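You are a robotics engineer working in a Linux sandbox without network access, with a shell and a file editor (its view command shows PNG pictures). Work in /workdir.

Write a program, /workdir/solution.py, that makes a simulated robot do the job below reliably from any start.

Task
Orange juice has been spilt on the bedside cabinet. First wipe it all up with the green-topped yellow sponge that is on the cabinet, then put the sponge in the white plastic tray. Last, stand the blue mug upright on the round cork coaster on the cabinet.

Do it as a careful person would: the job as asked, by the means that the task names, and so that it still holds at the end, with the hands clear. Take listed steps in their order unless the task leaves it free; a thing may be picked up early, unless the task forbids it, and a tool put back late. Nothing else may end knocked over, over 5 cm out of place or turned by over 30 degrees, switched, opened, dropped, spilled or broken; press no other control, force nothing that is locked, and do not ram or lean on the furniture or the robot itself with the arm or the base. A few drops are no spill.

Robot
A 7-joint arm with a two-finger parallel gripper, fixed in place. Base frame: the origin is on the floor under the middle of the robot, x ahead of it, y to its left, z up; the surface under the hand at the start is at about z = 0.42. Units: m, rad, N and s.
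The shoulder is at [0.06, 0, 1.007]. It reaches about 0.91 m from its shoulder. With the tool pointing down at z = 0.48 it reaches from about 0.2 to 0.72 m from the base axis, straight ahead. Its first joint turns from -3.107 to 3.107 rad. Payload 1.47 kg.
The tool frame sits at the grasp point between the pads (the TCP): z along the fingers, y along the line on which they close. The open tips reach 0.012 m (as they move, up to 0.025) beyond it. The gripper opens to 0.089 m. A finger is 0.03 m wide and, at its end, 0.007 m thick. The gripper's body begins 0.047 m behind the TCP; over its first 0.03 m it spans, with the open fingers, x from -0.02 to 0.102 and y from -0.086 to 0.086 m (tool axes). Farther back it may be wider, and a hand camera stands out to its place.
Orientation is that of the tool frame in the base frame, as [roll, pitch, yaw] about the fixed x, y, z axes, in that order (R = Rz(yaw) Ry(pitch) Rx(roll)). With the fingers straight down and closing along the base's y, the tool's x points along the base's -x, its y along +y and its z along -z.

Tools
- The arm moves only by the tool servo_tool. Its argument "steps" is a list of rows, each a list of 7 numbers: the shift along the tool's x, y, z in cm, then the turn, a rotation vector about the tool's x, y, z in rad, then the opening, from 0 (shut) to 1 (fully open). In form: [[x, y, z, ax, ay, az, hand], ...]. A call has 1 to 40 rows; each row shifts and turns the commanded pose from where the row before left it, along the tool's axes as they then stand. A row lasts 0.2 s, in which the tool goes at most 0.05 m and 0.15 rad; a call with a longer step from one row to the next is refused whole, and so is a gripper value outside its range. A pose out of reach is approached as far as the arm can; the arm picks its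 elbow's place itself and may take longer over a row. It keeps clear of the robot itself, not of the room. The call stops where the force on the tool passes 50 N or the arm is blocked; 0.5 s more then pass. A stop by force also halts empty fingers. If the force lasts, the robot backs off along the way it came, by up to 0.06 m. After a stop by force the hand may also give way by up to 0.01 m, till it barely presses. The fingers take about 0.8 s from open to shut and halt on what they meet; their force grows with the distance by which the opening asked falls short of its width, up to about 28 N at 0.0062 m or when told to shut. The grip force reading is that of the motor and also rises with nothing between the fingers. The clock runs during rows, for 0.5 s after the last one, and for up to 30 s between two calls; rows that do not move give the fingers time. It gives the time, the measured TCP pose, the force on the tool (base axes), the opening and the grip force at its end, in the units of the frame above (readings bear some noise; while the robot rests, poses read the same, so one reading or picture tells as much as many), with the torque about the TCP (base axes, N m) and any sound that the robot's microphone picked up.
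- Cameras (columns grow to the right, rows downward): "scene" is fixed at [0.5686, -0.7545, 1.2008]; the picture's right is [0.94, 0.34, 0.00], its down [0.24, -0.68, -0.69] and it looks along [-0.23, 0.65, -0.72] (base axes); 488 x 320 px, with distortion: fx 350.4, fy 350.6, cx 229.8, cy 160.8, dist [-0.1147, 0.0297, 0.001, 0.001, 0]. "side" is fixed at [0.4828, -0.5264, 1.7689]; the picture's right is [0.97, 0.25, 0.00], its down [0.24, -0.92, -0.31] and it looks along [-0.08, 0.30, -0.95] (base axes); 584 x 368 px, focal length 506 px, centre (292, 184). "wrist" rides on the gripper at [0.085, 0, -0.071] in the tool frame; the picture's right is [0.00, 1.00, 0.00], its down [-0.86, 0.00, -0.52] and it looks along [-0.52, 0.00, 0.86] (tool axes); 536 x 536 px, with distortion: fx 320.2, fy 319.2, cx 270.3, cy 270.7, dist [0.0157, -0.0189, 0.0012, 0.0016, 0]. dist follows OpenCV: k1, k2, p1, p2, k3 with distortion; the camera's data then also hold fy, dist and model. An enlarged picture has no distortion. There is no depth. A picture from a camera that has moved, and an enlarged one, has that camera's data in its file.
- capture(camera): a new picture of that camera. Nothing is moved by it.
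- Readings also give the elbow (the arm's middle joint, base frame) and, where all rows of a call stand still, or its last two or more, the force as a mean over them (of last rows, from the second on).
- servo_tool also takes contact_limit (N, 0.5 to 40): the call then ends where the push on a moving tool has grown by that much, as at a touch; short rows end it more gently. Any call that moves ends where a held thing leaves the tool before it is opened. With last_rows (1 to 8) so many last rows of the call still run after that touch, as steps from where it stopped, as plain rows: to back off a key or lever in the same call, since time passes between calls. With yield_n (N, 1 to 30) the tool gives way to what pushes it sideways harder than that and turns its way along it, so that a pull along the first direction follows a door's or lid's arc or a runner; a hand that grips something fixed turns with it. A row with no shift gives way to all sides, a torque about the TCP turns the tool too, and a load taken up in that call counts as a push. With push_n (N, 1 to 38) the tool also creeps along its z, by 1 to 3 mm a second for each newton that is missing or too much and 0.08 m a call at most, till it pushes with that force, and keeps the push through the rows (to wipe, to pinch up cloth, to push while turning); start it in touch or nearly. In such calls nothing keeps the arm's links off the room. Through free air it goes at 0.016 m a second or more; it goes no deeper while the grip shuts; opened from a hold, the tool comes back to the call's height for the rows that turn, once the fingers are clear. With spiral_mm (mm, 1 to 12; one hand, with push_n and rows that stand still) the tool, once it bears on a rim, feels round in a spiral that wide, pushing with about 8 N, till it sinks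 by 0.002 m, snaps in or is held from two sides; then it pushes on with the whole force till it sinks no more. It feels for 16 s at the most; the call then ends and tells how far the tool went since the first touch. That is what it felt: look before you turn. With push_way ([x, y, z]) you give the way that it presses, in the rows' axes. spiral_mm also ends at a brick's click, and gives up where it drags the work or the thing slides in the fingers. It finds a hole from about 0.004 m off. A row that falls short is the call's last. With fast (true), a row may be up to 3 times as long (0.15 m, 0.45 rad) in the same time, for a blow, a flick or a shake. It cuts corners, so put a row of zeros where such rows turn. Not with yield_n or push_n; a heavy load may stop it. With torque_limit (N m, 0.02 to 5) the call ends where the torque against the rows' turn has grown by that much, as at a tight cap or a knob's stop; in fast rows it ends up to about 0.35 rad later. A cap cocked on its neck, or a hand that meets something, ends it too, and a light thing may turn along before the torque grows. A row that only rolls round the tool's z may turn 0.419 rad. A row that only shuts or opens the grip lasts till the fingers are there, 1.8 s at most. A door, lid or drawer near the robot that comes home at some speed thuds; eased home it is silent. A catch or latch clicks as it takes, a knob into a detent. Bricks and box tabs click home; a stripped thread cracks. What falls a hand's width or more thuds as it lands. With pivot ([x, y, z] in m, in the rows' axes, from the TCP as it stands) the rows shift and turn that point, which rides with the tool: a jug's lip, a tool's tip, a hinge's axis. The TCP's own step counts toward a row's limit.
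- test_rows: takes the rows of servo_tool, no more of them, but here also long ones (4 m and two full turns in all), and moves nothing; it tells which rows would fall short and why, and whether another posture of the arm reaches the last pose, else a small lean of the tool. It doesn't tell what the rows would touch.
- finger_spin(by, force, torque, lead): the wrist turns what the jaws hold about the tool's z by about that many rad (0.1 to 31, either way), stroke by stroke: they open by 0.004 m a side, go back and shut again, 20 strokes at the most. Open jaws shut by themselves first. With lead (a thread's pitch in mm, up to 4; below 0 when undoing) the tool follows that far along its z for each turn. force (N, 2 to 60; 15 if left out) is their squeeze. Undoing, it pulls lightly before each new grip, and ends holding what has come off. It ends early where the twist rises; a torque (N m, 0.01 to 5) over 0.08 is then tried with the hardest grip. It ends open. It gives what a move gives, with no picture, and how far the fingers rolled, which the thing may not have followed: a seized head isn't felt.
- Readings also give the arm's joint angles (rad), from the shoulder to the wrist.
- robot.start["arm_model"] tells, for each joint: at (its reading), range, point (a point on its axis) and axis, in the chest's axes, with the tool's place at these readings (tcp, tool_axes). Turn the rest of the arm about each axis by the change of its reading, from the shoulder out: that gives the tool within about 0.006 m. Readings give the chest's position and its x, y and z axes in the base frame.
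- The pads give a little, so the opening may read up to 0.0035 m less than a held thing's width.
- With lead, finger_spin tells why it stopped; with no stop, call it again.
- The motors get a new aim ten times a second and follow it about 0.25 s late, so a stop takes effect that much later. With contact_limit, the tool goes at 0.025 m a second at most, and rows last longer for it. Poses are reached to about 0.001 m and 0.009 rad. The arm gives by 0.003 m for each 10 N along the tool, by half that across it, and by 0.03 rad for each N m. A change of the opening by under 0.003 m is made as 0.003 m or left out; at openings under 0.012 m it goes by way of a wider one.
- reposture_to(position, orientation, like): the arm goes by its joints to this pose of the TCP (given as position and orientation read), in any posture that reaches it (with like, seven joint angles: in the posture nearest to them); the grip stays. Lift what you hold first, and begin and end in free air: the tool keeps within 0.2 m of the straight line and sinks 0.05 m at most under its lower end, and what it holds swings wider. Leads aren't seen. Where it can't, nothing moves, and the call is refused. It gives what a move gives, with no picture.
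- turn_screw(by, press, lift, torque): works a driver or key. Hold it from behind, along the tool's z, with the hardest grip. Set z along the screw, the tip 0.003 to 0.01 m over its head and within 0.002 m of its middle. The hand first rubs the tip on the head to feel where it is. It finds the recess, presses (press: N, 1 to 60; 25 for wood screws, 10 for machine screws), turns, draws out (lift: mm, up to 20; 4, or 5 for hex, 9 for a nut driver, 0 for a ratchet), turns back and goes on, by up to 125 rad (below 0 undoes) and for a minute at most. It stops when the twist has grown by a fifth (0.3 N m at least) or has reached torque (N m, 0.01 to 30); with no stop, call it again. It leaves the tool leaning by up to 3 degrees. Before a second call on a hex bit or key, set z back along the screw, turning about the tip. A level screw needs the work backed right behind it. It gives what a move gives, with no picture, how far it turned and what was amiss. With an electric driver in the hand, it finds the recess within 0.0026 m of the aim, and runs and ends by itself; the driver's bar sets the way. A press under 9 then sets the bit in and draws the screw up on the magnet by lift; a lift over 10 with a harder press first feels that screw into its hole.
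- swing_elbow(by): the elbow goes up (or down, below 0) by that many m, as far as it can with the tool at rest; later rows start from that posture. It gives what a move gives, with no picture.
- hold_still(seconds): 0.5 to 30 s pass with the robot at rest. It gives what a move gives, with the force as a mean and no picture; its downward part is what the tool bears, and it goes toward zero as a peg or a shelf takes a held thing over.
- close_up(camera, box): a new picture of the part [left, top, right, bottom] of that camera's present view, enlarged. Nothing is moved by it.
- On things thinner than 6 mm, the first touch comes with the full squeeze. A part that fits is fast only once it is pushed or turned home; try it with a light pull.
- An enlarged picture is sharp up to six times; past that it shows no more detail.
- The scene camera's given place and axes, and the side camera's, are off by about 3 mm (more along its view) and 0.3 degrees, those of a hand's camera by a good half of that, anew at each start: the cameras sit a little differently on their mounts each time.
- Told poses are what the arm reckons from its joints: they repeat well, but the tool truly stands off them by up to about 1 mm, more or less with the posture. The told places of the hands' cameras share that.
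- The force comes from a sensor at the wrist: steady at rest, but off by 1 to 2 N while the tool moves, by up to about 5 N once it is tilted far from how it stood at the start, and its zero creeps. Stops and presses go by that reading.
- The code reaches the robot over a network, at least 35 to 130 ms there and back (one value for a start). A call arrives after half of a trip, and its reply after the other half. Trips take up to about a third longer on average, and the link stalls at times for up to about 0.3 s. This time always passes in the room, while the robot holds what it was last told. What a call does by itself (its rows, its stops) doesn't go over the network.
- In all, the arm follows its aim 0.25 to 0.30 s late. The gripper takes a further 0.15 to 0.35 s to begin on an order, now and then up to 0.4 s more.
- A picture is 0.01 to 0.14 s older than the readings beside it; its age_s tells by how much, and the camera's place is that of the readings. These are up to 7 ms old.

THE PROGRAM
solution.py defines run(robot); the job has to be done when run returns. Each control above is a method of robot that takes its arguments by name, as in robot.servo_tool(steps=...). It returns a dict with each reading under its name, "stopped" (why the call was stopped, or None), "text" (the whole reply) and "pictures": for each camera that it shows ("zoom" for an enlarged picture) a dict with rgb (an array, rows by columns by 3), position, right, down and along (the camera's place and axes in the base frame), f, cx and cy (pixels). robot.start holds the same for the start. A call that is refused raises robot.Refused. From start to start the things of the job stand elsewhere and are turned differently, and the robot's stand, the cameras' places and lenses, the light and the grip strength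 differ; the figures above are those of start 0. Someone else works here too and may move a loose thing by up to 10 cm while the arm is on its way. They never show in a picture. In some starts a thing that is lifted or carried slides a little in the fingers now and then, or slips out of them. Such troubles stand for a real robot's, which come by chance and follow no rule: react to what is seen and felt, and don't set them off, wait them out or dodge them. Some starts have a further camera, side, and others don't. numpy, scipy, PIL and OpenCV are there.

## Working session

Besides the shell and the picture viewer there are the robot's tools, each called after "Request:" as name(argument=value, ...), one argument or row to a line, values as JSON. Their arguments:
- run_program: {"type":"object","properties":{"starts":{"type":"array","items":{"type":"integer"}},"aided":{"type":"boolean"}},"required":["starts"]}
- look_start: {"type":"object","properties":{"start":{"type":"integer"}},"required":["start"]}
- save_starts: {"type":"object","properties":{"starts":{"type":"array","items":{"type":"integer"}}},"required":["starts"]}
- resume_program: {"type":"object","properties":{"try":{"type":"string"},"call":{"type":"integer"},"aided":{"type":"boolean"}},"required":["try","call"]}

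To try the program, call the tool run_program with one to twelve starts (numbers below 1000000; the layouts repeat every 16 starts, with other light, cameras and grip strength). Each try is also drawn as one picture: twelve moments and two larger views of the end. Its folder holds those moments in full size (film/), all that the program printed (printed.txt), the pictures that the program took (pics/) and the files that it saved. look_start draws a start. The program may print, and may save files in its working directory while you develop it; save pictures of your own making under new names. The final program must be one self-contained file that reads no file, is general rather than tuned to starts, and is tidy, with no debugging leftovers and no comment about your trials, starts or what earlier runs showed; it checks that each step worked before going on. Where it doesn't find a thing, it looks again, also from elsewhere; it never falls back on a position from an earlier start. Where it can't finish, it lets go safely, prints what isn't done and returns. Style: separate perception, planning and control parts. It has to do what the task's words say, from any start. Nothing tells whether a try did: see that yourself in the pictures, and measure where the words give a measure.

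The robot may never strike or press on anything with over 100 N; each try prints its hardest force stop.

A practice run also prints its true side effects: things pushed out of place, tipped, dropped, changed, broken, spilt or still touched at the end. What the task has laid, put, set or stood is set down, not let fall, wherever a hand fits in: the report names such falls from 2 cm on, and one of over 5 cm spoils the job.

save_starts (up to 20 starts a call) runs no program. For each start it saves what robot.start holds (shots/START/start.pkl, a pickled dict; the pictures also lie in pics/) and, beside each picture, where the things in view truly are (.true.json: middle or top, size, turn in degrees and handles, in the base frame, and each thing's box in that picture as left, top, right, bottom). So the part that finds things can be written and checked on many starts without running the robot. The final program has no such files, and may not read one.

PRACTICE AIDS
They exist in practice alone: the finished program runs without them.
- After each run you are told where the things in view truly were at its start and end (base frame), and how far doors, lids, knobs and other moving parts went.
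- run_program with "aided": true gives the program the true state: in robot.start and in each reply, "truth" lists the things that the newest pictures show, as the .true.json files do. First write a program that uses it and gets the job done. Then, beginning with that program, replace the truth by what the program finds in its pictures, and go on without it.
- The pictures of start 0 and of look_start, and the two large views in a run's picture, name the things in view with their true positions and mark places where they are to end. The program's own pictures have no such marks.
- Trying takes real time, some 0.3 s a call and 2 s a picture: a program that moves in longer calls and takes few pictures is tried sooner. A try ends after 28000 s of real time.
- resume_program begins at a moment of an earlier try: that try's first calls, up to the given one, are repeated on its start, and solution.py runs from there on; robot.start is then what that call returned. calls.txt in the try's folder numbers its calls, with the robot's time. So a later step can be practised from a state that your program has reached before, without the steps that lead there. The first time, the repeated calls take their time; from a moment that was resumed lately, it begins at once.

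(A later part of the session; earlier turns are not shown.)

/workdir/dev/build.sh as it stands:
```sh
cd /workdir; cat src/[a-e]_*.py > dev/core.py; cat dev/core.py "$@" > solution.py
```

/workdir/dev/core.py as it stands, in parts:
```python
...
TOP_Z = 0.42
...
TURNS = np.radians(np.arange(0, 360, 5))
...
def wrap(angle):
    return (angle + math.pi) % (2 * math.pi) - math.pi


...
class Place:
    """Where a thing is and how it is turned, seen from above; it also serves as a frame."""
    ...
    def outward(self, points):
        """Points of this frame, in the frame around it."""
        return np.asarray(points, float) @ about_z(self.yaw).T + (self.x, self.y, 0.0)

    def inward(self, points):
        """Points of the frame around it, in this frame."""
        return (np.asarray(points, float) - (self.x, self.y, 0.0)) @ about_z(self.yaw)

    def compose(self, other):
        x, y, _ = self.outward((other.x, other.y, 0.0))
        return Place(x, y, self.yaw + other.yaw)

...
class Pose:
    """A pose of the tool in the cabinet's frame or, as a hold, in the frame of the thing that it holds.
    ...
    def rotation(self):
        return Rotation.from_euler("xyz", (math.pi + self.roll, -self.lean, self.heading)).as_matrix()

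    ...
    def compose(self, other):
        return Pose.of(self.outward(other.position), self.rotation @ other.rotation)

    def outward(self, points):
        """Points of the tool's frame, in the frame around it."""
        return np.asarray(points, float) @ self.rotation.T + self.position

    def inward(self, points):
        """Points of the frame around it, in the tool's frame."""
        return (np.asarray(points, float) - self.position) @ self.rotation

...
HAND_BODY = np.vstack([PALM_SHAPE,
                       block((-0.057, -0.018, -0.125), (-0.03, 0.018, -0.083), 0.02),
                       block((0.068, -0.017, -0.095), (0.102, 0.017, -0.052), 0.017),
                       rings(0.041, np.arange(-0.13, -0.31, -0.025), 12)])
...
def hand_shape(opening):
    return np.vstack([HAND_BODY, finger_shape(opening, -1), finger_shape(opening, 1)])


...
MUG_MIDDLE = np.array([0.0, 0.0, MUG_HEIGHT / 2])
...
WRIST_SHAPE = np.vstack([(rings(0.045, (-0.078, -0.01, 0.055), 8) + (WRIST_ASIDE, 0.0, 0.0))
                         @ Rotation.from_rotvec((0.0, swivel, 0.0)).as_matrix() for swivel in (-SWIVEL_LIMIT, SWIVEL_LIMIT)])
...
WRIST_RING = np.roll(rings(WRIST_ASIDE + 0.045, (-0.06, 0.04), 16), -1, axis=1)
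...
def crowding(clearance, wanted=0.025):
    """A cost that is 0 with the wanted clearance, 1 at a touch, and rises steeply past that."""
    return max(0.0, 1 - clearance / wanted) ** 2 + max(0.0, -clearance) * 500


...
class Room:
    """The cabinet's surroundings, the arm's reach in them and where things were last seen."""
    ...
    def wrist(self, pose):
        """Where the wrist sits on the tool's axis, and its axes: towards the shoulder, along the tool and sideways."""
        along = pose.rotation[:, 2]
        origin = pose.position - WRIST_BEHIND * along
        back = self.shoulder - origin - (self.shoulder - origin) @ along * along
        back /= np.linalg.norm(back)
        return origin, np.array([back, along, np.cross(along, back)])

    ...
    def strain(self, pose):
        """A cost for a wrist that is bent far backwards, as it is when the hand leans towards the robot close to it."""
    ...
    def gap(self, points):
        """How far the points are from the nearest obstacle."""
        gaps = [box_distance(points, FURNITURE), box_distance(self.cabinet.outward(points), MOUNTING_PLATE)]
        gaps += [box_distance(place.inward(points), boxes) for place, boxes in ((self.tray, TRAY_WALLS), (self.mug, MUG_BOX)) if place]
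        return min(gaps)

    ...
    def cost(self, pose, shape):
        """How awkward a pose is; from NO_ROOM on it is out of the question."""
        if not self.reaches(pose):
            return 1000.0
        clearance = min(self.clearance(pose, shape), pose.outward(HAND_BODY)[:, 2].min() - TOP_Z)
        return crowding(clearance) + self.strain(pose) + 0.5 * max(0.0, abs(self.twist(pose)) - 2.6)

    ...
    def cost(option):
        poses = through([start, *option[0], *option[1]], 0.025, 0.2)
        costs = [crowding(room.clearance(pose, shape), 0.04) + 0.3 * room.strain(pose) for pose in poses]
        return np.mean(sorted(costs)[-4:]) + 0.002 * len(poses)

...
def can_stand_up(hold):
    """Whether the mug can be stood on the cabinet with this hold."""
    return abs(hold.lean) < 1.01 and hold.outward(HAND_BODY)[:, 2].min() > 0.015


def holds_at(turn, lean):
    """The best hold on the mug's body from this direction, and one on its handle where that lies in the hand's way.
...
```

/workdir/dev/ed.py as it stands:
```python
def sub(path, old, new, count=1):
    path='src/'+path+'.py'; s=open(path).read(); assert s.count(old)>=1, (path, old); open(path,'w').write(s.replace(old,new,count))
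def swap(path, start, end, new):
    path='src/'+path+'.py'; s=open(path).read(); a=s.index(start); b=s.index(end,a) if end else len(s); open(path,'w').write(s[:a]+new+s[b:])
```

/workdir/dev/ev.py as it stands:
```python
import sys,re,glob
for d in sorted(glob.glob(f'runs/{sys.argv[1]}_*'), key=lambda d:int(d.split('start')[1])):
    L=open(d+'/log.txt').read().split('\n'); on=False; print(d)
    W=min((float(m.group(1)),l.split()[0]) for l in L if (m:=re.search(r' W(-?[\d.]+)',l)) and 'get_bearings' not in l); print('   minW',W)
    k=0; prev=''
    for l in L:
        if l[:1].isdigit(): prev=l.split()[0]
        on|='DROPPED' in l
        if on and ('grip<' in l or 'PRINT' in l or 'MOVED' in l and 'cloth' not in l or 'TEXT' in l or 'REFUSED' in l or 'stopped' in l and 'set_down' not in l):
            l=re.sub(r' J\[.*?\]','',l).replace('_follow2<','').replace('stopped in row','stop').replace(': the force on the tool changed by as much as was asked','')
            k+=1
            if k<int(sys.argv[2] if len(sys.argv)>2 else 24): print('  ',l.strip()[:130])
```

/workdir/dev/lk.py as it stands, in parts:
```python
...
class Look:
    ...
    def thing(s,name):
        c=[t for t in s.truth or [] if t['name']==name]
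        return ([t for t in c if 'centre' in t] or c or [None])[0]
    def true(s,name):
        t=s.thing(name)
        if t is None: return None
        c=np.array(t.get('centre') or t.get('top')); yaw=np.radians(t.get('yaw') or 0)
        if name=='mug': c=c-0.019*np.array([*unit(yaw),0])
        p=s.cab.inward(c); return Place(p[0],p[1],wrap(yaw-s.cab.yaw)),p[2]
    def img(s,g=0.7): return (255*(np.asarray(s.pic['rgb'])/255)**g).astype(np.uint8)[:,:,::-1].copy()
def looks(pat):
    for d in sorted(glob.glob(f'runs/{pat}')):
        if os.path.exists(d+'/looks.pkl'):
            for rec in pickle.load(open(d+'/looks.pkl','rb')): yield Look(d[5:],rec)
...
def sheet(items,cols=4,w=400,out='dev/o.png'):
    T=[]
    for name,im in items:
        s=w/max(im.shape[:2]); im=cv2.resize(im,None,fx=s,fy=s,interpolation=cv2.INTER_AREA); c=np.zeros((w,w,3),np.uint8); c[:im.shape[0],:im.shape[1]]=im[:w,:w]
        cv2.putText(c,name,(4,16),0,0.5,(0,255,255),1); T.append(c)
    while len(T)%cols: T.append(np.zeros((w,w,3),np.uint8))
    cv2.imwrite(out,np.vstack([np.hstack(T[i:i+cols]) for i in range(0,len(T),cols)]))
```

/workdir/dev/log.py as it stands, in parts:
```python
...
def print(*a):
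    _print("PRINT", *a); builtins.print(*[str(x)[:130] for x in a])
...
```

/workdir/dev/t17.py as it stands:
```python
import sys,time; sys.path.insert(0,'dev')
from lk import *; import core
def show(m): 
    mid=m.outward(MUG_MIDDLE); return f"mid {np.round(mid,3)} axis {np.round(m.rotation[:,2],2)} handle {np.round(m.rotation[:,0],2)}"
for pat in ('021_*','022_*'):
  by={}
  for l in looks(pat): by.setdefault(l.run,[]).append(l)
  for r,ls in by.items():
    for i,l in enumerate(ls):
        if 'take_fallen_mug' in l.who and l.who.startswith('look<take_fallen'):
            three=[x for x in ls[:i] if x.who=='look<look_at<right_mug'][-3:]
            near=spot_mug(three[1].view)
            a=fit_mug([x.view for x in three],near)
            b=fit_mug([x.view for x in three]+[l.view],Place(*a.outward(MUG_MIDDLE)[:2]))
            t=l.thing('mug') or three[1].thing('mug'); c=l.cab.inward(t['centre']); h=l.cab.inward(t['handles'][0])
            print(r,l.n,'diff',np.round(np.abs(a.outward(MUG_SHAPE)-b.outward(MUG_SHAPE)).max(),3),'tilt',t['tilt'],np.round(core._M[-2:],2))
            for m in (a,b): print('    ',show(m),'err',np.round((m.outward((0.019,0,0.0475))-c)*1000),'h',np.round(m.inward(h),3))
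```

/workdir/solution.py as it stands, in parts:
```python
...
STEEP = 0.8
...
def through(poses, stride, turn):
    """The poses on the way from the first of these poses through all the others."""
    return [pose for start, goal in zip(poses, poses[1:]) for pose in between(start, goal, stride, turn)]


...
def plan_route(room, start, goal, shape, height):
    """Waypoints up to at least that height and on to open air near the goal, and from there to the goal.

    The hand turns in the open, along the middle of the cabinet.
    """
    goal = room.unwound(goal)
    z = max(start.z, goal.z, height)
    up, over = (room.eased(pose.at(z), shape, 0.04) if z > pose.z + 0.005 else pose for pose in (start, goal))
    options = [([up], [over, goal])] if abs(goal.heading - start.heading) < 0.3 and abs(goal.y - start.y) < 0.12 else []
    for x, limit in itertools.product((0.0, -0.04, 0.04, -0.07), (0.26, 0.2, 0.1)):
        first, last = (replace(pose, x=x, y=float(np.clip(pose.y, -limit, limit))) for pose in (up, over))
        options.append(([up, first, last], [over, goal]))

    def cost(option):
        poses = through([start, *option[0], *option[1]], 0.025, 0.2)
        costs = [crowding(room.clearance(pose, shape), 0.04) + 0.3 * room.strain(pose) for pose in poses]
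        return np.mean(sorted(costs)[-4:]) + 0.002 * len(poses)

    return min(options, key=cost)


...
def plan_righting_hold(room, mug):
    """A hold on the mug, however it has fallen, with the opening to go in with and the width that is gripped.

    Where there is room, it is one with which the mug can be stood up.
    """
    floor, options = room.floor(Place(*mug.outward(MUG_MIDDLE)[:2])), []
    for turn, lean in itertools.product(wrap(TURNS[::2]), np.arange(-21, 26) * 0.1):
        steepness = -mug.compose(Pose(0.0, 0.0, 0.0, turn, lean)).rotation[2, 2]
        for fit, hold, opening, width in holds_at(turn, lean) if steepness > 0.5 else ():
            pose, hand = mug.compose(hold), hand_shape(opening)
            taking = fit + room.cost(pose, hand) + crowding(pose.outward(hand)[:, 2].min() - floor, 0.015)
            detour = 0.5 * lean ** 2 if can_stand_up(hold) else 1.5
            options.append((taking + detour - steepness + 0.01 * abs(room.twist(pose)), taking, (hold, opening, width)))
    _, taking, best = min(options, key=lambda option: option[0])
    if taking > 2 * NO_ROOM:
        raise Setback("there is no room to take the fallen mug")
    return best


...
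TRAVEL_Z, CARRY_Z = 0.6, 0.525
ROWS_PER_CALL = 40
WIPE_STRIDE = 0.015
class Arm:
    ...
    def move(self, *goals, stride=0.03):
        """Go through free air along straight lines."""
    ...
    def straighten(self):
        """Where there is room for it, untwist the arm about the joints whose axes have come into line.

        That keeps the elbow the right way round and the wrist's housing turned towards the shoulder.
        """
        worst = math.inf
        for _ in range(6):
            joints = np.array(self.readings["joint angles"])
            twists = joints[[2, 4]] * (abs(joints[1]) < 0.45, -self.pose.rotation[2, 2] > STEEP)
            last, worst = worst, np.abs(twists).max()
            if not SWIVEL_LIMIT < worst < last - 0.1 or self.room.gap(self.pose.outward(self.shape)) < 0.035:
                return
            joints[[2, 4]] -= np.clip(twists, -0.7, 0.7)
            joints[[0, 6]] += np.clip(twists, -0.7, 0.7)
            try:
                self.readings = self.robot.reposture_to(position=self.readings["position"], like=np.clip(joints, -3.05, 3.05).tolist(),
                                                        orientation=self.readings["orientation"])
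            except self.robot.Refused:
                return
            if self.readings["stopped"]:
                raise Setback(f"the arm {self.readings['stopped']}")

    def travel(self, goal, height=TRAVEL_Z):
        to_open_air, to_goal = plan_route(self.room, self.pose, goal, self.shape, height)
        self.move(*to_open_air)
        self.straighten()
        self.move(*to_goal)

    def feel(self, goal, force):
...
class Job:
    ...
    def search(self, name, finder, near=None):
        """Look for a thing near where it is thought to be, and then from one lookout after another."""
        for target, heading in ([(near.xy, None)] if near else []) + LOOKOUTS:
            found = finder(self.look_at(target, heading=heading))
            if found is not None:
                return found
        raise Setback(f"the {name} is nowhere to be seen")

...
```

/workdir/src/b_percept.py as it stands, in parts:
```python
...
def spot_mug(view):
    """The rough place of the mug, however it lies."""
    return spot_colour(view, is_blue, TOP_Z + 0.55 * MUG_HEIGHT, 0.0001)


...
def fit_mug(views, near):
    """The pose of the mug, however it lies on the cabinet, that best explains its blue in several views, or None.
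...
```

```bash
cd /workdir && python3 dev/ev.py 023 40 > /tmp/ev.txt; awk '/023_start2/,/023_start3/' /tmp/ev.txt | head -24 | cut -c1-150; awk '/023_start5/,/023_start6/' /tmp/ev.txt | cut -c1-150; python3 - <<'EOF'
import sys; sys.path.insert(0,'dev')
from lk import *
it=[]
for l in [l for l in looks('023_start2') if 'take_fallen' in l.who or l.who=='look<look_at<right_mug'][:12]: it.append((f'{l.n} {l.who[5:20]}',l.img()))
sheet(it,4,330)
EOF
```

```text
runs/023_start2
   minW (0.045, '42')
   PRINT DROPPED near [-0.07  -0.117  0.589]
   PRINT Setback: the arm let it fall
   49 t87 grip<release n3 [-0.070 -0.048 0.589 h35 l-0.21] o0.0888 g0 F[-0.4, 0.5, 0.2] W0.145
   72 t138 feel<reach_round n20 [-0.053 0.015 0.499 h-70 l0.30] o0.0888 g0 F[-0.3, 0.8, 1.7] W0.172 stop 14: the force on the tool ch
   73 t139 feel<reach_round n9 [-0.054 0.012 0.496 h-70 l0.30] o0.0893 g1 F[-0.2, 0.8, 3.1] W0.170 stop 4: the force on the tool chan
   MOVED sponge [0.008, 0.004, 0.444] None tilt None
   MOVED mug [-0.053, 0.001, 0.465] 9.0 tilt 90
   75 t141 feel<reach_round n9 [-0.057 0.013 0.500 h-70 l0.30] o0.0888 g0 F[0.3, 0.8, 1.8] W0.175 stop 3: the force on the tool chang
   76 t143 feel<reach_round n9 [-0.057 0.012 0.498 h-70 l0.30] o0.0893 g0 F[-0.3, 0.9, 3.4] W0.173 stop 3: the force on the tool chan
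   78 t145 feel<reach_round n10 [-0.051 0.014 0.498 h-70 l0.29] o0.0893 g1 F[-0.2, 0.6, 2.5] W0.181 stop 4: the force on the tool cha
   79 t147 feel<reach_round n9 [-0.051 0.013 0.495 h-69 l0.29] o0.0896 g2 F[0.3, 0.5, 3.6] W0.178 stop 4: the force on the tool chang
   PRINT Setback: the fingers met something at the mug
   102 t200 feel<reach_round n21 [-0.055 -0.004 0.504 h-88 l-0.26] o0.0888 g0 F[0.7, 0.3, 0.8] W0.150 stop 13: the force on the tool 
   MOVED mug [-0.059, 0.002, 0.465] 7.0 tilt 90
   103 t201 feel<reach_round n11 [-0.058 -0.003 0.498 h-88 l-0.28] o0.0893 g0 F[0.2, 0.4, 2.1] W0.153 stop 5: the force on the tool c
   MOVED sponge [0.006, 0.006, 0.447] None tilt None
   MOVED mug [-0.068, 0.002, 0.465] 9.0 tilt 90
   105 t204 feel<reach_round n10 [-0.063 -0.004 0.498 h-89 l-0.29] o0.0888 g1 F[2.1, -0.3, 1.6] W0.159 stop 4: the force on the tool 
   MOVED mug [-0.072, 0.002, 0.464] 7.0 tilt 91
   106 t205 feel<reach_round n9 [-0.065 -0.004 0.497 h-89 l-0.29] o0.0888 g0 F[0.5, -0.3, 2.5] W0.159 stop 3: the force on the tool c
   MOVED white plastic tray [-0.001, -0.016, 0.45] -90.0 tilt 0
   108 t207 feel<reach_round n10 [-0.058 -0.004 0.499 h-89 l-0.29] o0.0888 g0 F[0.3, 0.6, 1.3] W0.152 stop 3: the force on the tool c
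runs/023_start5
   minW (0.016, '319')
   PRINT DROPPED near [-0.07   0.175  0.59 ]
   PRINT Setback: the arm let it fall
   49 t92 grip<release n3 [-0.069 0.260 0.589 h-5 l-0.20] o0.0888 g0 F[-0.2, 0.1, 0.0] W0.107
   69 t137 feel<reach_round n22 [-0.147 0.146 0.477 h15 l-0.31] o0.0888 g0 F[0.1, -0.4, 0.0] W0.032 stop 21: the force on the tool ch
   70 t138 feel<reach_round n4 [-0.146 0.147 0.476 h15 l-0.30] o0.0888 g0 F[0.0, -0.5, 0.5] W0.031 stop 3: the force on the tool chan
   72 t141 feel<reach_round n5 [-0.146 0.143 0.477 h15 l-0.29] o0.0888 g0 F[0.0, -0.2, -0.1] W0.029 stop 4: the force on the tool cha
   73 t142 feel<reach_round n3 [-0.145 0.143 0.477 h15 l-0.29] o0.0888 g0 F[0.1, -0.3, 0.7] W0.030 stop 2: the force on the tool chan
   75 t145 feel<reach_round n5 [-0.148 0.147 0.471 h15 l-0.30] o0.0888 g0 F[0.6, -1.1, 0.4] W0.029 stop 5: the force on the tool chan
   MOVED sponge [0.004, -0.015, 0.444] None tilt None
   MOVED white plastic tray [0.007, -0.024, 0.45] -86.0 tilt 0
   76 t146 feel<reach_round n2 [-0.149 0.146 0.470 h15 l-0.30] o0.0888 g0 F[-0.1, -0.9, 0.4] W0.028 stop 2: the force on the tool cha
   77 t148 grip<lift_mug n3 [-0.147 0.145 0.472 h15 l-0.30] o0.0772 g27 F[0.9, -2.1, 6.3] W0.029
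   86 t172 grip<release n3 [-0.115 0.260 0.474 h101 l-0.21] o0.0888 g0 F[-0.3, -0.1, 0.3] W0.077
   MOVED mug [-0.102, 0.261, 0.451] 5.0 tilt 89
   MOVED mug [-0.102, 0.182, 0.451] 4.0 tilt 89
   PRINT Setback: the mug is not where it was
   130 t276 grip<lift_mug n3 [-0.118 0.181 0.458 h95 l-0.08] o0.0772 g28 F[-0.6, 0.5, 0.9] W0.050
   138 t295 grip<release n3 [-0.118 0.260 0.459 h87 l-0.03] o0.0888 g0 F[-0.7, 0.2, 0.2] W0.019
   159 t351 grip<lift_mug n3 [-0.116 0.260 0.459 h88 l-0.08] o0.0766 g28 F[-0.2, 0.2, 0.3] W0.041
   167 t370 grip<release n3 [-0.119 0.260 0.460 h87 l-0.03] o0.0888 g0 F[-0.2, 0.2, -0.1] W0.018
   188 t424 grip<lift_mug n3 [-0.117 0.260 0.459 h88 l-0.07] o0.0766 g28 F[-0.2, -0.1, 0.2] W0.039
   196 t444 grip<release n3 [-0.118 0.260 0.460 h86 l-0.03] o0.0888 g0 F[-0.1, 0.1, -0.2] W0.017
   PRINT Setback: the mug does not stand upright
   221 t509 grip<lift_mug n3 [-0.116 0.260 0.458 h87 l-0.08] o0.0769 g28 F[-0.5, 0.2, 0.2] W0.047
   229 t528 grip<release n3 [-0.118 0.261 0.459 h87 l-0.03] o0.0888 g0 F[-0.2, 0.2, -0.1] W0.018
   250 t583 grip<lift_mug n3 [-0.116 0.260 0.458 h87 l-0.08] o0.0769 g28 F[-0.1, 0.4, 0.6] W0.033
   258 t602 grip<release n3 [-0.118 0.260 0.459 h86 l-0.03] o0.0888 g0 F[-0.2, 0.4, 0.2] W0.017
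   279 t658 grip<lift_mug n3 [-0.116 0.260 0.458 h86 l-0.07] o0.0766 g28 F[0.1, 0.1, 1.2] W0.038
   287 t677 grip<release n3 [-0.119 0.259 0.458 h86 l-0.03] o0.0888 g0 F[-0.1, 0.1, 0.1] W0.018
   MOVED mug [-0.1, 0.257, 0.451] -5.0 tilt 89
   PRINT Setback: the mug does not stand upright
   313 t743 grip<lift_mug n3 [-0.117 0.260 0.458 h86 l-0.08] o0.0769 g28 F[0.0, 0.5, 0.4] W0.046
   321 t762 grip<release n3 [-0.119 0.260 0.459 h87 l-0.03] o0.0888 g0 F[0.0, 0.0, 0.5] W0.016
   342 t817 grip<lift_mug n3 [-0.116 0.259 0.459 h88 l-0.08] o0.0769 g27 F[0.0, -0.2, 0.4] W0.051
   350 t837 grip<release n3 [-0.118 0.260 0.460 h86 l-0.03] o0.0888 g0 F[-0.1, 0.1, 0.2] W0.017
   371 t892 grip<lift_mug n3 [-0.116 0.261 0.458 h87 l-0.07] o0.0766 g28 F[0.0, -0.1, 0.3] W0.037
   379 t912 grip<release n3 [-0.119 0.260 0.459 h86 l-0.03] o0.0888 g0 F[-0.2, -0.1, 0.4] W0.018
   PRINT Setback: the mug does not stand upright
   409 t1004 grip<lift_mug n3 [-0.117 0.258 0.459 h85 l-0.01] o0.0772 g28 F[-0.3, -0.2, 0.6] W0.055
runs/023_start6
```

View /workdir/dev/o.png

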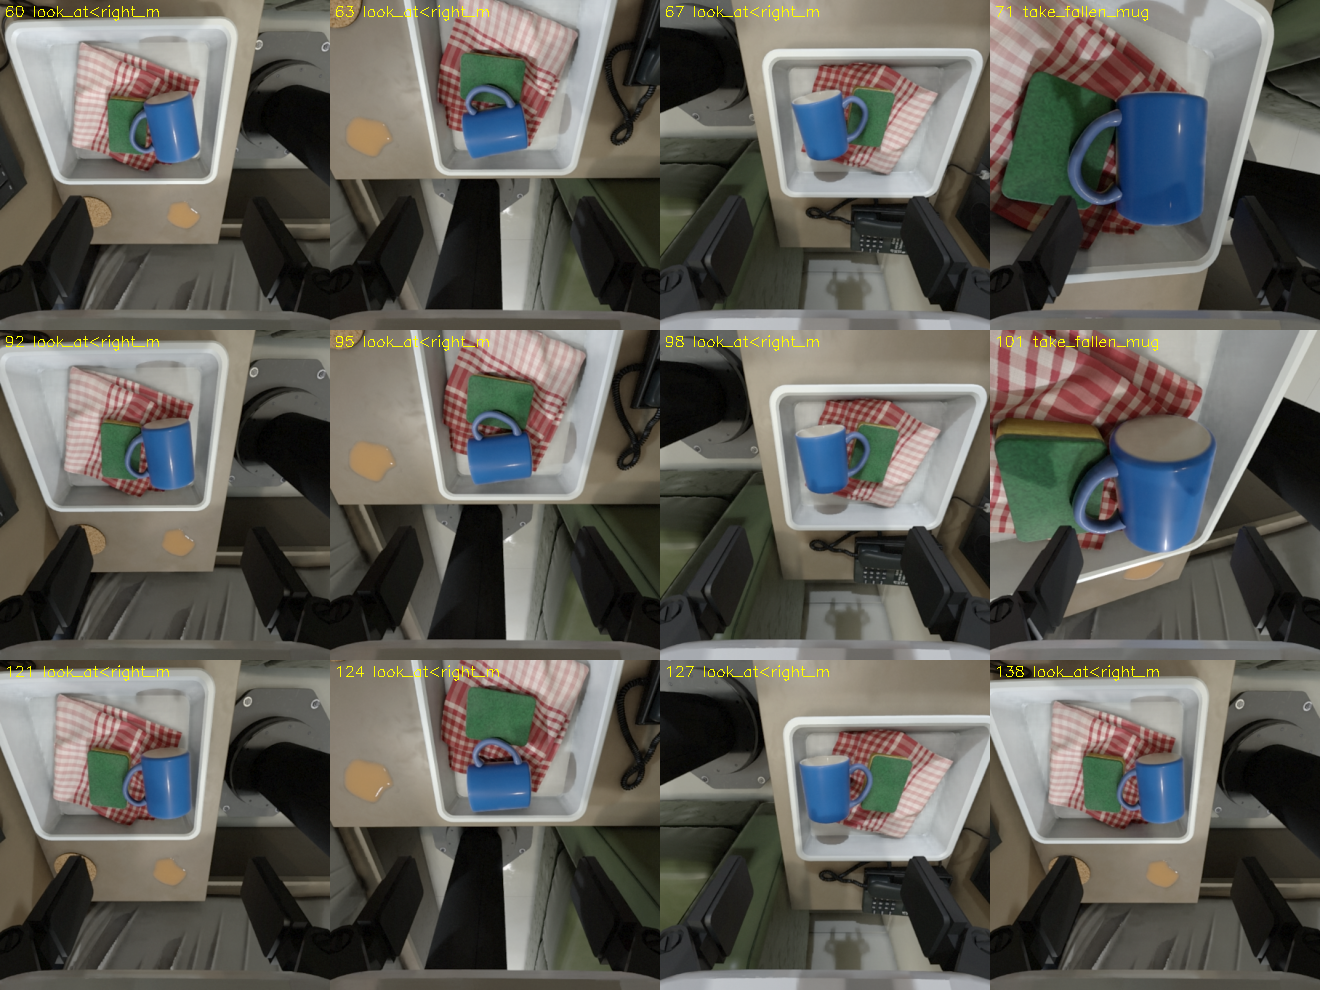

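```bash
cd /workdir && cat > dev/t22.py <<'EOF'
import sys,time; sys.path.insert(0,'dev')
from lk import *
run,n=sys.argv[1],int(sys.argv[2])
ls=[l for l in looks(run)]
three=[l for l in ls if l.who=='look<look_at<right_mug' and l.n<n][-3:]
mug=fit_mug([l.view for l in three],spot_mug(three[1].view))
room=Room(three[0].cab); tr=[l for l in ls if l.n<n and l.thing('white plastic tray')][-1].true('white plastic tray')[0]; room.tray=replace(tr,yaw=tr.yaw+np.pi/2)
room.coaster=[l for l in ls if l.thing('coaster') and l.n>8][0].true('coaster')[0]
print('mid',np.round(mug.outward(MUG_MIDDLE),3),'axis',np.round(mug.rotation[:,2],2),'handle',np.round(mug.rotation[:,0],2),room.tray,room.coaster)
floor=room.floor(Place(*mug.outward(MUG_MIDDLE)[:2])); O=[]
for turn, lean in itertools.product(wrap(TURNS[::2]), np.arange(-21, 26) * 0.1):
    st = -mug.compose(Pose(0.0, 0.0, 0.0, turn, lean)).rotation[2, 2]
    for fit, hold, opening, width in holds_at(turn, lean) if st > 0.5 else ():
        pose, hand = mug.compose(hold), hand_shape(opening); o,ax=room.wrist(pose)
        c=room.cost(pose, hand); lo=crowding(pose.outward(hand)[:, 2].min() - floor, 0.015)
        O.append((fit+c+lo,can_stand_up(hold),f'fit {fit:.2f} cost {c:.2f} low {lo:.2f} st {st:.2f} strain {room.strain(pose):.2f} hand {room.gap(pose.outward(hand)):.3f} body {pose.outward(HAND_BODY)[:,2].min()-TOP_Z:.3f} ring {room.gap(o+WRIST_RING@ax):.3f} shape {room.gap(o+WRIST_SHAPE@ax):.3f}',np.round(astuple(hold)[:5],2).tolist(),width))
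O.sort(key=lambda o:o[0])
for k in (False,True):
    for o in [o for o in O if o[1]==k][:4]: print(round(o[0],2),*o[1:])
EOF
python3 dev/t22.py 023_start5 187; python3 dev/t22.py 023_start2 70
```

```text
mid [-0.118  0.26   0.456] axis [-0.06 -1.    0.  ] handle [ 0.92 -0.06 -0.39] Place(x=np.float64(0.007000000000000006), y=np.float64(-0.023999999999999994), yaw=np.float64(0.06981317007977306)) Place(x=np.float64(0.04199999999999998), y=np.float64(0.29800000000000004), yaw=np.float64(-1.5009831567151235))
0.12 False fit 0.09 cost 0.00 low 0.03 st 0.97 strain 0.00 hand 0.048 body 0.070 ring 0.029 shape 0.039 [-0.0, 0.0, 0.05, 1.75, -1.6] 0.078
0.12 False fit 0.09 cost 0.00 low 0.03 st 0.97 strain 0.00 hand 0.066 body 0.070 ring 0.029 shape 0.039 [-0.0, 0.0, 0.05, -1.4, 1.6] 0.078
0.17 False fit 0.12 cost 0.00 low 0.05 st 0.97 strain 0.00 hand 0.059 body 0.069 ring 0.034 shape 0.039 [-0.0, 0.0, 0.05, -1.4, 1.5] 0.078
0.17 False fit 0.12 cost 0.00 low 0.05 st 0.97 strain 0.00 hand 0.054 body 0.069 ring 0.034 shape 0.039 [-0.0, 0.0, 0.05, 1.75, -1.5] 0.078
1.15 True fit 1.12 cost 0.03 low 0.00 st 0.70 strain 0.03 hand 0.037 body 0.053 ring 0.024 shape 0.019 [-0.0, 0.01, 0.06, 1.75, -0.8] 0.078
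1.2 True fit 1.15 cost 0.06 low 0.00 st 0.63 strain 0.00 hand 0.025 body 0.048 ring 0.019 shape 0.023 [-0.0, 0.01, 0.06, 1.75, -0.7] 0.078
1.28 True fit 0.85 cost 0.43 low 0.00 st 0.82 strain 0.10 hand 0.026 body 0.031 ring 0.033 shape 0.011 [-0.0, 0.01, 0.05, -1.4, 1.0] 0.078
1.34 True fit 1.15 cost 0.00 low 0.20 st 0.78 strain 0.00 hand 0.025 body 0.028 ring 0.061 shape 0.049 [-0.0, 0.01, 0.05, -1.57, 1.0] 0.078
mid [-0.067  0.003  0.457] axis [-0.21  0.98  0.02] handle [ 0.98  0.21 -0.02] Place(x=np.float64(0.002130898032475598), y=np.float64(-0.016999428845962564), yaw=np.float64(0.008726646259971549)) Place(x=np.float64(0.12990940801423084), y=np.float64(0.23812534922712558), yaw=np.float64(1.6493361431346418))
1.47 False fit 0.63 cost 0.83 low 0.01 st 0.95 strain 0.00 hand 0.002 body 0.068 ring 0.075 shape 0.116 [0.0, -0.01, 0.05, -1.4, -1.8] 0.078
1.47 False fit 0.63 cost 0.83 low 0.01 st 0.95 strain 0.00 hand 0.002 body 0.076 ring 0.075 shape 0.116 [0.0, -0.01, 0.05, 1.75, 1.8] 0.078
1.66 False fit 0.84 cost 0.81 low 0.02 st 0.92 strain 0.00 hand 0.003 body 0.057 ring 0.071 shape 0.105 [0.0, -0.01, 0.05, -1.4, -1.9] 0.078
1.66 False fit 0.84 cost 0.81 low 0.02 st 0.92 strain 0.00 hand 0.003 body 0.073 ring 0.071 shape 0.105 [0.0, -0.01, 0.05, 1.75, 1.9] 0.078
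7.52 True fit 0.90 cost 6.56 low 0.06 st 0.84 strain 0.00 hand -0.009 body 0.035 ring 0.108 shape 0.099 [0.0, -0.01, 0.05, 1.75, 1.0] 0.078
7.83 True fit 1.21 cost 6.60 low 0.02 st 0.58 strain 0.00 hand -0.009 body 0.047 ring 0.030 shape 0.054 [-0.0, -0.01, 0.06, -1.75, -0.6] 0.078
7.96 True fit 1.15 cost 6.79 low 0.02 st 0.66 strain 0.00 hand -0.010 body 0.055 ring 0.019 shape 0.041 [-0.0, -0.01, 0.06, -1.75, -0.7] 0.078
8.31 True fit 1.12 cost 7.18 low 0.02 st 0.73 strain 0.20 hand -0.010 body 0.059 ring 0.017 shape 0.031 [-0.0, -0.01, 0.06, -1.75, -0.8] 0.078
```

```bash
cd /workdir && cat > /tmp/e6.py <<'EOF'
import sys; sys.path.insert(0,'dev')
from ed import *
sub('c_plan','if can_stand_up(hold) else 1.5','if can_stand_up(hold) else 2.3')
sub('c_plan','''    """Waypoints up to at least that height and on to open air near the goal, and from there to the goal.

    The hand turns in the open, along the middle of the cabinet.
    """''','''    """Waypoints to the goal by way of at least that height; the hand turns in the open, over the cabinet's middle."""''')
sub('c_plan','options = [([up], [over, goal])] if','options = [[up, over, goal]] if')
sub('c_plan','options.append(([up, first, last], [over, goal]))','options.append([up, first, last, over, goal])')
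sub('c_plan','poses = through([start, *option[0], *option[1]], 0.025, 0.2)','poses = through([start, *option], 0.025, 0.2)')
sub('d_control','''        to_open_air, to_goal = plan_route(self.room, self.pose, goal, self.shape, height)
        self.move(*to_open_air)
        self.straighten()
        self.move(*to_goal)
''','''        """Go by a planned route, in legs so short that the arm cannot twist far before it is straightened."""
        route = plan_route(self.room, self.pose, goal, self.shape, height)
        poses = through([self.pose, *route], 0.029, 0.125)
        for first in range(0, len(poses), ROWS_PER_LEG):
            self.move(*poses[first:first + ROWS_PER_LEG])
            self.straighten()
''')
sub('d_control','ROWS_PER_CALL = 40','ROWS_PER_CALL, ROWS_PER_LEG = 40, 5')
sub('d_control','(abs(joints[1]) < 0.45, -self.pose.rotation[2, 2] > STEEP)','(abs(joints[1]) < 0.45, 1.0)')
EOF
python3 /tmp/e6.py; sh dev/build.sh dev/log.py dev/drop.py; python3 -c "import ast;ast.parse(open('solution.py').read())"
cat > dev/brief.py <<'EOF'
import sys,re,glob,numpy as np
for d in sorted(glob.glob(f'runs/{sys.argv[1]}_*'), key=lambda d:int(d.split('start')[1])):
    L=open(d+'/log.txt').read().split('\n')
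    R=[(float(m.group(2)),eval(m.group(1)),l.split()[0]) for l in L if (m:=re.search(r' J(\[[^\]]*\]) W(-?[\d.]+)',l)) and 'get_bearings' not in l][4:]
    A=np.array([r[1] for r in R]); w=min(R,key=lambda r:r[0]); i=np.abs(A[:,4]).argmax()
    print(d,'minW',w[0],'@'+w[2],'maxJ5',A[i,4],'@'+R[i][2],'J6',A[:,5].min(),'J3',np.abs(A[:,2]).max(),'straighten',sum('straighten' in l for l in L),'refused',sum('REFUSED' in l for l in L))
EOF
```

```text
(no output)
```

Request:
run_program(
  starts=[4,5,6,9],
  aided=true,
)

```text
start 4: the program ran to its end; ended at 424 s after 232 calls; force stops 0; side effects: sponge was laid on the spill, not wiped over it; picture: runs/024_start4/film.png
truly, at the start (base frame, m): sponge middle [0.398, 0.1, 0.436]; white plastic tray middle [0.4, -0.09, 0.45], turned -90.0 degrees; mug middle [0.27, -0.398, 0.467], turned -90.0 degrees; coaster top [0.545, 0.232, 0.426], turned 129.0 degrees; fan switch middle [0.587, -0.102, 0.553], turned to -7.0 degrees (shut -7.0, open 7.0); telephone line plug middle [0.586, -0.134, 0.523], turned -90.0 degrees; reading light switch middle [0.587, -0.077, 0.553], turned to -7.0 degrees (shut -7.0, open 7.0); bed light switch middle [0.587, -0.051, 0.553], turned to 7.0 degrees (shut -7.0, open 7.0); telephone handset middle [0.488, -0.313, 0.466], turned -88.0 degrees; sofa light switch middle [0.587, -0.026, 0.553], turned to 7.0 degrees (shut -7.0, open 7.0); one key middle [0.47, -0.361, 0.455], slid to -0.0 (shut 0.0, open 0.002); room light switch middle [0.587, 0.0, 0.553], turned to 7.0 degrees (shut -7.0, open 7.0); four key middle [0.454, -0.362, 0.453], slid to -0.0 (shut 0.0, open 0.002); telephone line cord middle [0.555, -0.217, 0.435]; seven key middle [0.439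, -0.362, 0.451], slid to -0.0 (shut 0.0, open 0.002); star key middle [0.423, -0.363, 0.45], slid to -0.0 (shut 0.0, open 0.002)
truly, at the end (base frame, m): sponge middle [0.395, -0.065, 0.444]; white plastic tray middle [0.398, -0.068, 0.45], turned -96.0 degrees; mug middle [0.519, 0.231, 0.473], turned -179.0 degrees; coaster top [0.545, 0.232, 0.426], turned 129.0 degrees; coaster middle [0.545, 0.232, 0.423], turned 129.0 degrees; room light switch middle [0.587, 0.0, 0.553], turned to 7.0 degrees (shut -7.0, open 7.0); sofa light switch middle [0.587, -0.026, 0.553], turned to 7.0 degrees (shut -7.0, open 7.0); bed light switch middle [0.587, -0.051, 0.553], turned to 7.0 degrees (shut -7.0, open 7.0); reading light switch middle [0.587, -0.077, 0.553], turned to -7.0 degrees (shut -7.0, open 7.0); fan switch middle [0.587, -0.102, 0.553], turned to -7.0 degrees (shut -7.0, open 7.0); checked cloth middle [0.404, -0.078, 0.429], its own corners [[0.323, 0.033, 0.427], [0.312, 0.014, 0.428], [0.366, 0.029, 0.426], [0.358, 0.036, 0.43]], 26% lying open
truly, parts that move: fan switch turns from -7 (shut) to 7 (open) degrees: -7 at the start, -7 to -7 on the way, -7 at the end; reading light switch turns from -7 (shut) to 7 (open) degrees: -7 at the start, -7 to -7 on the way, -7 at the end; bed light switch turns from -7 (shut) to 7 (open) degrees: 7 at the start, 7 to 7 on the way, 7 at the end; sofa light switch turns from -7 (shut) to 7 (open) degrees: 7 at the start, 7 to 7 on the way, 7 at the end; one key slides from 0 (shut) to 2 (open) mm: -0 at the start, -0 to -0 on the way, -0 at the end; room light switch turns from -7 (shut) to 7 (open) degrees: 7 at the start, 7 to 7 on the way, 7 at the end; four key slides from 0 (shut) to 2 (open) mm: -0 at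 the start, -0 to -0 on the way, -0 at the end; seven key slides from 0 (shut) to 2 (open) mm: -0 at the start, -0 to -0 on the way, -0 at the end
DROPPED near [ 0.    -0.197  0.595]
Setback: the arm let it fall
Done: the juice is wiped up, the sponge is in the tray and the mug stands on the coaster.

start 5: the program ran to its end; ended at 1026 s after 470 calls; force stops 0; side effects: mug tipped; sponge was laid on the spill, not wiped over it; picture: runs/024_start5/film.png
truly, at the start (base frame, m): sponge middle [0.43, 0.1, 0.436]; white plastic tray middle [0.4, -0.09, 0.45], turned -90.0 degrees; mug middle [0.277, -0.383, 0.467], turned -9.0 degrees; coaster top [0.437, 0.221, 0.426], turned -86.0 degrees; room light switch middle [0.587, 0.0, 0.553], turned to 7.0 degrees (shut -7.0, open 7.0); sofa light switch middle [0.587, -0.026, 0.553], turned to 7.0 degrees (shut -7.0, open 7.0); bed light switch middle [0.587, -0.051, 0.553], turned to 7.0 degrees (shut -7.0, open 7.0); reading light switch middle [0.587, -0.077, 0.553], turned to -7.0 degrees (shut -7.0, open 7.0); fan switch middle [0.587, -0.102, 0.553], turned to -7.0 degrees (shut -7.0, open 7.0); coaster middle [0.437, 0.221, 0.423], turned -86.0 degrees; telephone line plug middle [0.586, -0.134, 0.523], turned -90.0 degrees; checked cloth middle [0.406, -0.096, 0.429], its own corners [[0.318, 0.008, 0.427], [0.309, -0.011, 0.429], [0.361, 0.008, 0.426], [0.353, 0.014, 0.432]], 26% lying open; telephone line cord middle [0.555, -0.217, 0.435]
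truly, at the end (base frame, m): sponge middle [0.396, -0.081, 0.444]; white plastic tray middle [0.4, -0.09, 0.45], turned -90.0 degrees; mug middle [0.384, 0.114, 0.451], turned -15.0 degrees; coaster top [0.437, 0.221, 0.426], turned -86.0 degrees; coaster middle [0.437, 0.221, 0.423], turned -86.0 degrees; room light switch middle [0.587, 0.0, 0.553], turned to 7.0 degrees (shut -7.0, open 7.0); sofa light switch middle [0.587, -0.026, 0.553], turned to 7.0 degrees (shut -7.0, open 7.0); bed light switch middle [0.587, -0.051, 0.553], turned to 7.0 degrees (shut -7.0, open 7.0); checked cloth middle [0.406, -0.096, 0.429], its own corners [[0.318, 0.008, 0.427], [0.309, -0.011, 0.429], [0.361, 0.008, 0.426], [0.353, 0.014, 0.432]], 26% lying open; reading light switch middle [0.587, -0.077, 0.553], turned to -7.0 degrees (shut -7.0, open 7.0); fan switch middle [0.587, -0.102, 0.553], turned to -7.0 degrees (shut -7.0, open 7.0); telephone line plug middle [0.586, -0.134, 0.523], turned -90.0 degrees
truly, parts that move: room light switch turns from -7 (shut) to 7 (open) degrees: 7 at the start, 7 to 7 on the way, 7 at the end; sofa light switch turns from -7 (shut) to 7 (open) degrees: 7 at the start, 7 to 7 on the way, 7 at the end; bed light switch turns from -7 (shut) to 7 (open) degrees: 7 at the start, 7 to 7 on the way, 7 at the end; reading light switch turns from -7 (shut) to 7 (open) degrees: -7 at the start, -7 to -7 on the way, -7 at the end; fan switch turns from -7 (shut) to 7 (open) degrees: -7 at the start, -7 to -7 on the way, -7 at the end; lower bedside drawer slides from 0 (shut) to 260 (open) mm: 0 at the start, 0 to 0 on the way, 0 at the end; star key slides from 0 (shut) to 2 (open) mm: -0 at the start, -0 to -0 on the way, -0 at the end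; eight key slides from 0 (shut) to 2 (open) mm: -0 at the start, -0 to -0 on the way, -0 at the end
DROPPED near [-0.07   0.174  0.59 ]
Setback: the arm let it fall
Setback: the mug is not where it was
Setback: the mug is not where it was
Setback: the mug is not where it was
Setback: the mug is not where it was
Setback: the mug is not where it was
Setback: the mug is not where it was
Setback: the mug is not where it was
Not done: standing the mug on the coaster

start 6: the program ran to its end; ended at 345 s after 196 calls; force stops 0; side effects: sponge was laid on the spill, not wiped over it; picture: runs/024_start6/film.png
truly, at the start (base frame, m): sponge middle [0.493, 0.102, 0.436]; white plastic tray middle [0.45, -0.09, 0.45], turned -90.0 degrees; mug middle [0.32, -0.398, 0.467], turned -90.0 degrees; coaster top [0.538, 0.242, 0.426], turned 160.0 degrees; fan switch middle [0.637, -0.102, 0.553], turned to -7.0 degrees (shut -7.0, open 7.0); reading light switch middle [0.637, -0.077, 0.553], turned to -7.0 degrees (shut -7.0, open 7.0); bed light switch middle [0.637, -0.051, 0.553], turned to 7.0 degrees (shut -7.0, open 7.0); telephone line plug middle [0.636, -0.134, 0.523], turned -90.0 degrees; sofa light switch middle [0.637, -0.026, 0.553], turned to 7.0 degrees (shut -7.0, open 7.0); checked cloth middle [0.456, -0.096, 0.429], its own corners [[0.368, 0.008, 0.427], [0.359, -0.011, 0.429], [0.411, 0.008, 0.426], [0.403, 0.014, 0.432]], 26% lying open; room light switch middle [0.637, 0.0, 0.553], turned to 7.0 degrees (shut -7.0, open 7.0); telephone handset middle [0.538, -0.313, 0.466], turned -88.0 degrees; coiled handset cord middle [0.414, -0.297, 0.43]; star key middle [0.473, -0.363, 0.45], slid to -0.0 (shut 0.0, open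 0.002); seven key middle [0.489, -0.362, 0.451], slid to -0.0 (shut 0.0, open 0.002); four key middle [0.504, -0.362, 0.453], slid to -0.0 (shut 0.0, open 0.002)
truly, at the end (base frame, m): sponge middle [0.457, -0.081, 0.444]; white plastic tray middle [0.446, -0.09, 0.45], turned -91.0 degrees; mug middle [0.523, 0.225, 0.473], turned -125.0 degrees; coaster top [0.538, 0.242, 0.426], turned 160.0 degrees; coaster middle [0.538, 0.242, 0.423], turned 160.0 degrees; room light switch middle [0.637, 0.0, 0.553], turned to 7.0 degrees (shut -7.0, open 7.0); sofa light switch middle [0.637, -0.026, 0.553], turned to 7.0 degrees (shut -7.0, open 7.0); bed light switch middle [0.637, -0.051, 0.553], turned to 7.0 degrees (shut -7.0, open 7.0); reading light switch middle [0.637, -0.077, 0.553], turned to -7.0 degrees (shut -7.0, open 7.0); fan switch middle [0.637, -0.102, 0.553], turned to -7.0 degrees (shut -7.0, open 7.0); checked cloth middle [0.456, -0.096, 0.428], its own corners [[0.365, 0.009, 0.427], [0.357, -0.011, 0.428], [0.41, 0.009, 0.425], [0.401, 0.014, 0.432]], 26% lying open
truly, parts that move: fan switch turns from -7 (shut) to 7 (open) degrees: -7 at the start, -7 to -7 on the way, -7 at the end; reading light switch turns from -7 (shut) to 7 (open) degrees: -7 at the start, -7 to -7 on the way, -7 at the end; bed light switch turns from -7 (shut) to 7 (open) degrees: 7 at the start, 7 to 7 on the way, 7 at the end; sofa light switch turns from -7 (shut) to 7 (open) degrees: 7 at the start, 7 to 7 on the way, 7 at the end; room light switch turns from -7 (shut) to 7 (open) degrees: 7 at the start, 7 to 7 on the way, 7 at the end; star key slides from 0 (shut) to 2 (open) mm: -0 at the start, -0 to -0 on the way, -0 at the end; seven key slides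 from 0 (shut) to 2 (open) mm: -0 at the start, -0 to -0 on the way, -0 at the end; four key slides from 0 (shut) to 2 (open) mm: -0 at the start, -0 to -0 on the way, -0 at the end
DROPPED near [-0.07  -0.06   0.592]
Setback: the arm let it fall
Done: the juice is wiped up, the sponge is in the tray and the mug stands on the coaster.

start 9: the program ran to its end; ended at 235 s after 140 calls; force stops 0; side effects: sponge was laid on the spill, not wiped over it; picture: runs/024_start9/film.png
truly, at the start (base frame, m): sponge middle [0.43, 0.1, 0.436]; white plastic tray middle [0.4, -0.09, 0.45], turned -90.0 degrees; mug middle [0.27, -0.398, 0.467], turned -90.0 degrees; coaster top [0.545, 0.11, 0.426], turned -1.0 degrees; coaster middle [0.545, 0.11, 0.423], turned -1.0 degrees; room light switch middle [0.587, 0.0, 0.553], turned to 7.0 degrees (shut -7.0, open 7.0); sofa light switch middle [0.587, -0.026, 0.553], turned to 7.0 degrees (shut -7.0, open 7.0); bed light switch middle [0.587, -0.051, 0.553], turned to 7.0 degrees (shut -7.0, open 7.0)
truly, at the end (base frame, m): sponge middle [0.398, -0.085, 0.444]; white plastic tray middle [0.4, -0.09, 0.45], turned -90.0 degrees; mug middle [0.528, 0.123, 0.473], turned 140.0 degrees; coaster top [0.545, 0.11, 0.426], turned -1.0 degrees; room light switch middle [0.587, 0.0, 0.553], turned to 7.0 degrees (shut -7.0, open 7.0); sofa light switch middle [0.587, -0.026, 0.553], turned to 7.0 degrees (shut -7.0, open 7.0); bed light switch middle [0.587, -0.051, 0.553], turned to 7.0 degrees (shut -7.0, open 7.0); reading light switch middle [0.587, -0.077, 0.553], turned to -7.0 degrees (shut -7.0, open 7.0); fan switch middle [0.587, -0.102, 0.553], turned to -7.0 degrees (shut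 -7.0, open 7.0); coaster middle [0.545, 0.11, 0.423], turned -1.0 degrees; telephone line plug middle [0.586, -0.134, 0.523], turned -90.0 degrees; checked cloth middle [0.406, -0.096, 0.429], its own corners [[0.318, 0.008, 0.427], [0.309, -0.011, 0.428], [0.361, 0.008, 0.426], [0.353, 0.014, 0.432]], 26% lying open; telephone line cord middle [0.555, -0.217, 0.435]
truly, parts that move: room light switch turns from -7 (shut) to 7 (open) degrees: 7 at the start, 7 to 7 on the way, 7 at the end; sofa light switch turns from -7 (shut) to 7 (open) degrees: 7 at the start, 7 to 7 on the way, 7 at the end; bed light switch turns from -7 (shut) to 7 (open) degrees: 7 at the start, 7 to 7 on the way, 7 at the end; reading light switch turns from -7 (shut) to 7 (open) degrees: -7 at the start, -7 to -7 on the way, -7 at the end; fan switch turns from -7 (shut) to 7 (open) degrees: -7 at the start, -7 to -7 on the way, -7 at the end; lower bedside drawer slides from 0 (shut) to 260 (open) mm: 0 at the start, 0 to 0 on the way, 0 at the end; redial key slides from 0 (shut) to 2 (open) mm: -0 at the start, -0 to -0 on the way, -0 at the end; mute key slides from 0 (shut) to 2 (open) mm: -0 at the start, -0 to -0 on the way, -0 at the end
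DROPPED near [-0.101 -0.28   0.539]
Setback: the arm let it fall
Done: the juice is wiped up, the sponge is in the tray and the mug stands on the coaster.
```

```bash
cd /workdir && python3 dev/brief.py 024; sed -i "s/for pat in ('021_\*','022_\*')/for pat in sys.argv[1:]/; s/,np.round(core._M\[-2:\],2))/)/" dev/t17.py; python3 - <<'EOF'
import sys; sys.path.insert(0,'dev')
from lk import *
def show(m): 
    mid=m.outward(MUG_MIDDLE); return f"mid {np.round(mid,3)} axis {np.round(m.rotation[:,2],2)} handle {np.round(m.rotation[:,0],2)}"
ls=[l for l in looks('024_start5') if 'take_fallen' in l.who or l.who=='look<look_at<right_mug'][:6]
sheet([(f'{l.n} {l.who[5:20]}',l.img()) for l in ls],3,400)
near=spot_mug(ls[0].view)
for k in range(3,7):
    m=fit_mug([l.view for l in ls[:k]],near); print(ls[k-1].n,show(m))
t=ls[0].thing('mug'); print(ls[0].cab.inward(t['centre']),ls[0].cab.inward(t['handles'][0]),t['tilt'])
EOF
```

```text
runs/024_start4 minW 0.01 @148 maxJ5 0.8 @98 J6 -0.7 J3 1.0 straighten 21 refused 0
runs/024_start5 minW 0.021 @191 maxJ5 0.8 @184 J6 -0.5 J3 0.7 straighten 39 refused 0
runs/024_start6 minW 0.049 @56 maxJ5 0.6 @90 J6 -0.4 J3 0.8 straighten 15 refused 0
runs/024_start9 minW 0.057 @104 maxJ5 0.6 @109 J6 -0.6 J3 0.6 straighten 6 refused 0
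87 mid [-0.131  0.292  0.458] axis [-0.92  0.39  0.05] handle [ 0.33  0.83 -0.45]
95 mid [-0.13   0.291  0.459] axis [-0.91  0.41  0.06] handle [ 0.34  0.82 -0.47]
125 mid [-0.13   0.291  0.459] axis [-0.91  0.41  0.06] handle [ 0.34  0.82 -0.47]
130 mid [-0.13   0.291  0.459] axis [-0.91  0.41  0.07] handle [ 0.33  0.82 -0.47]
[-0.123  0.304  0.451] [-0.111  0.351  0.427] 89
```

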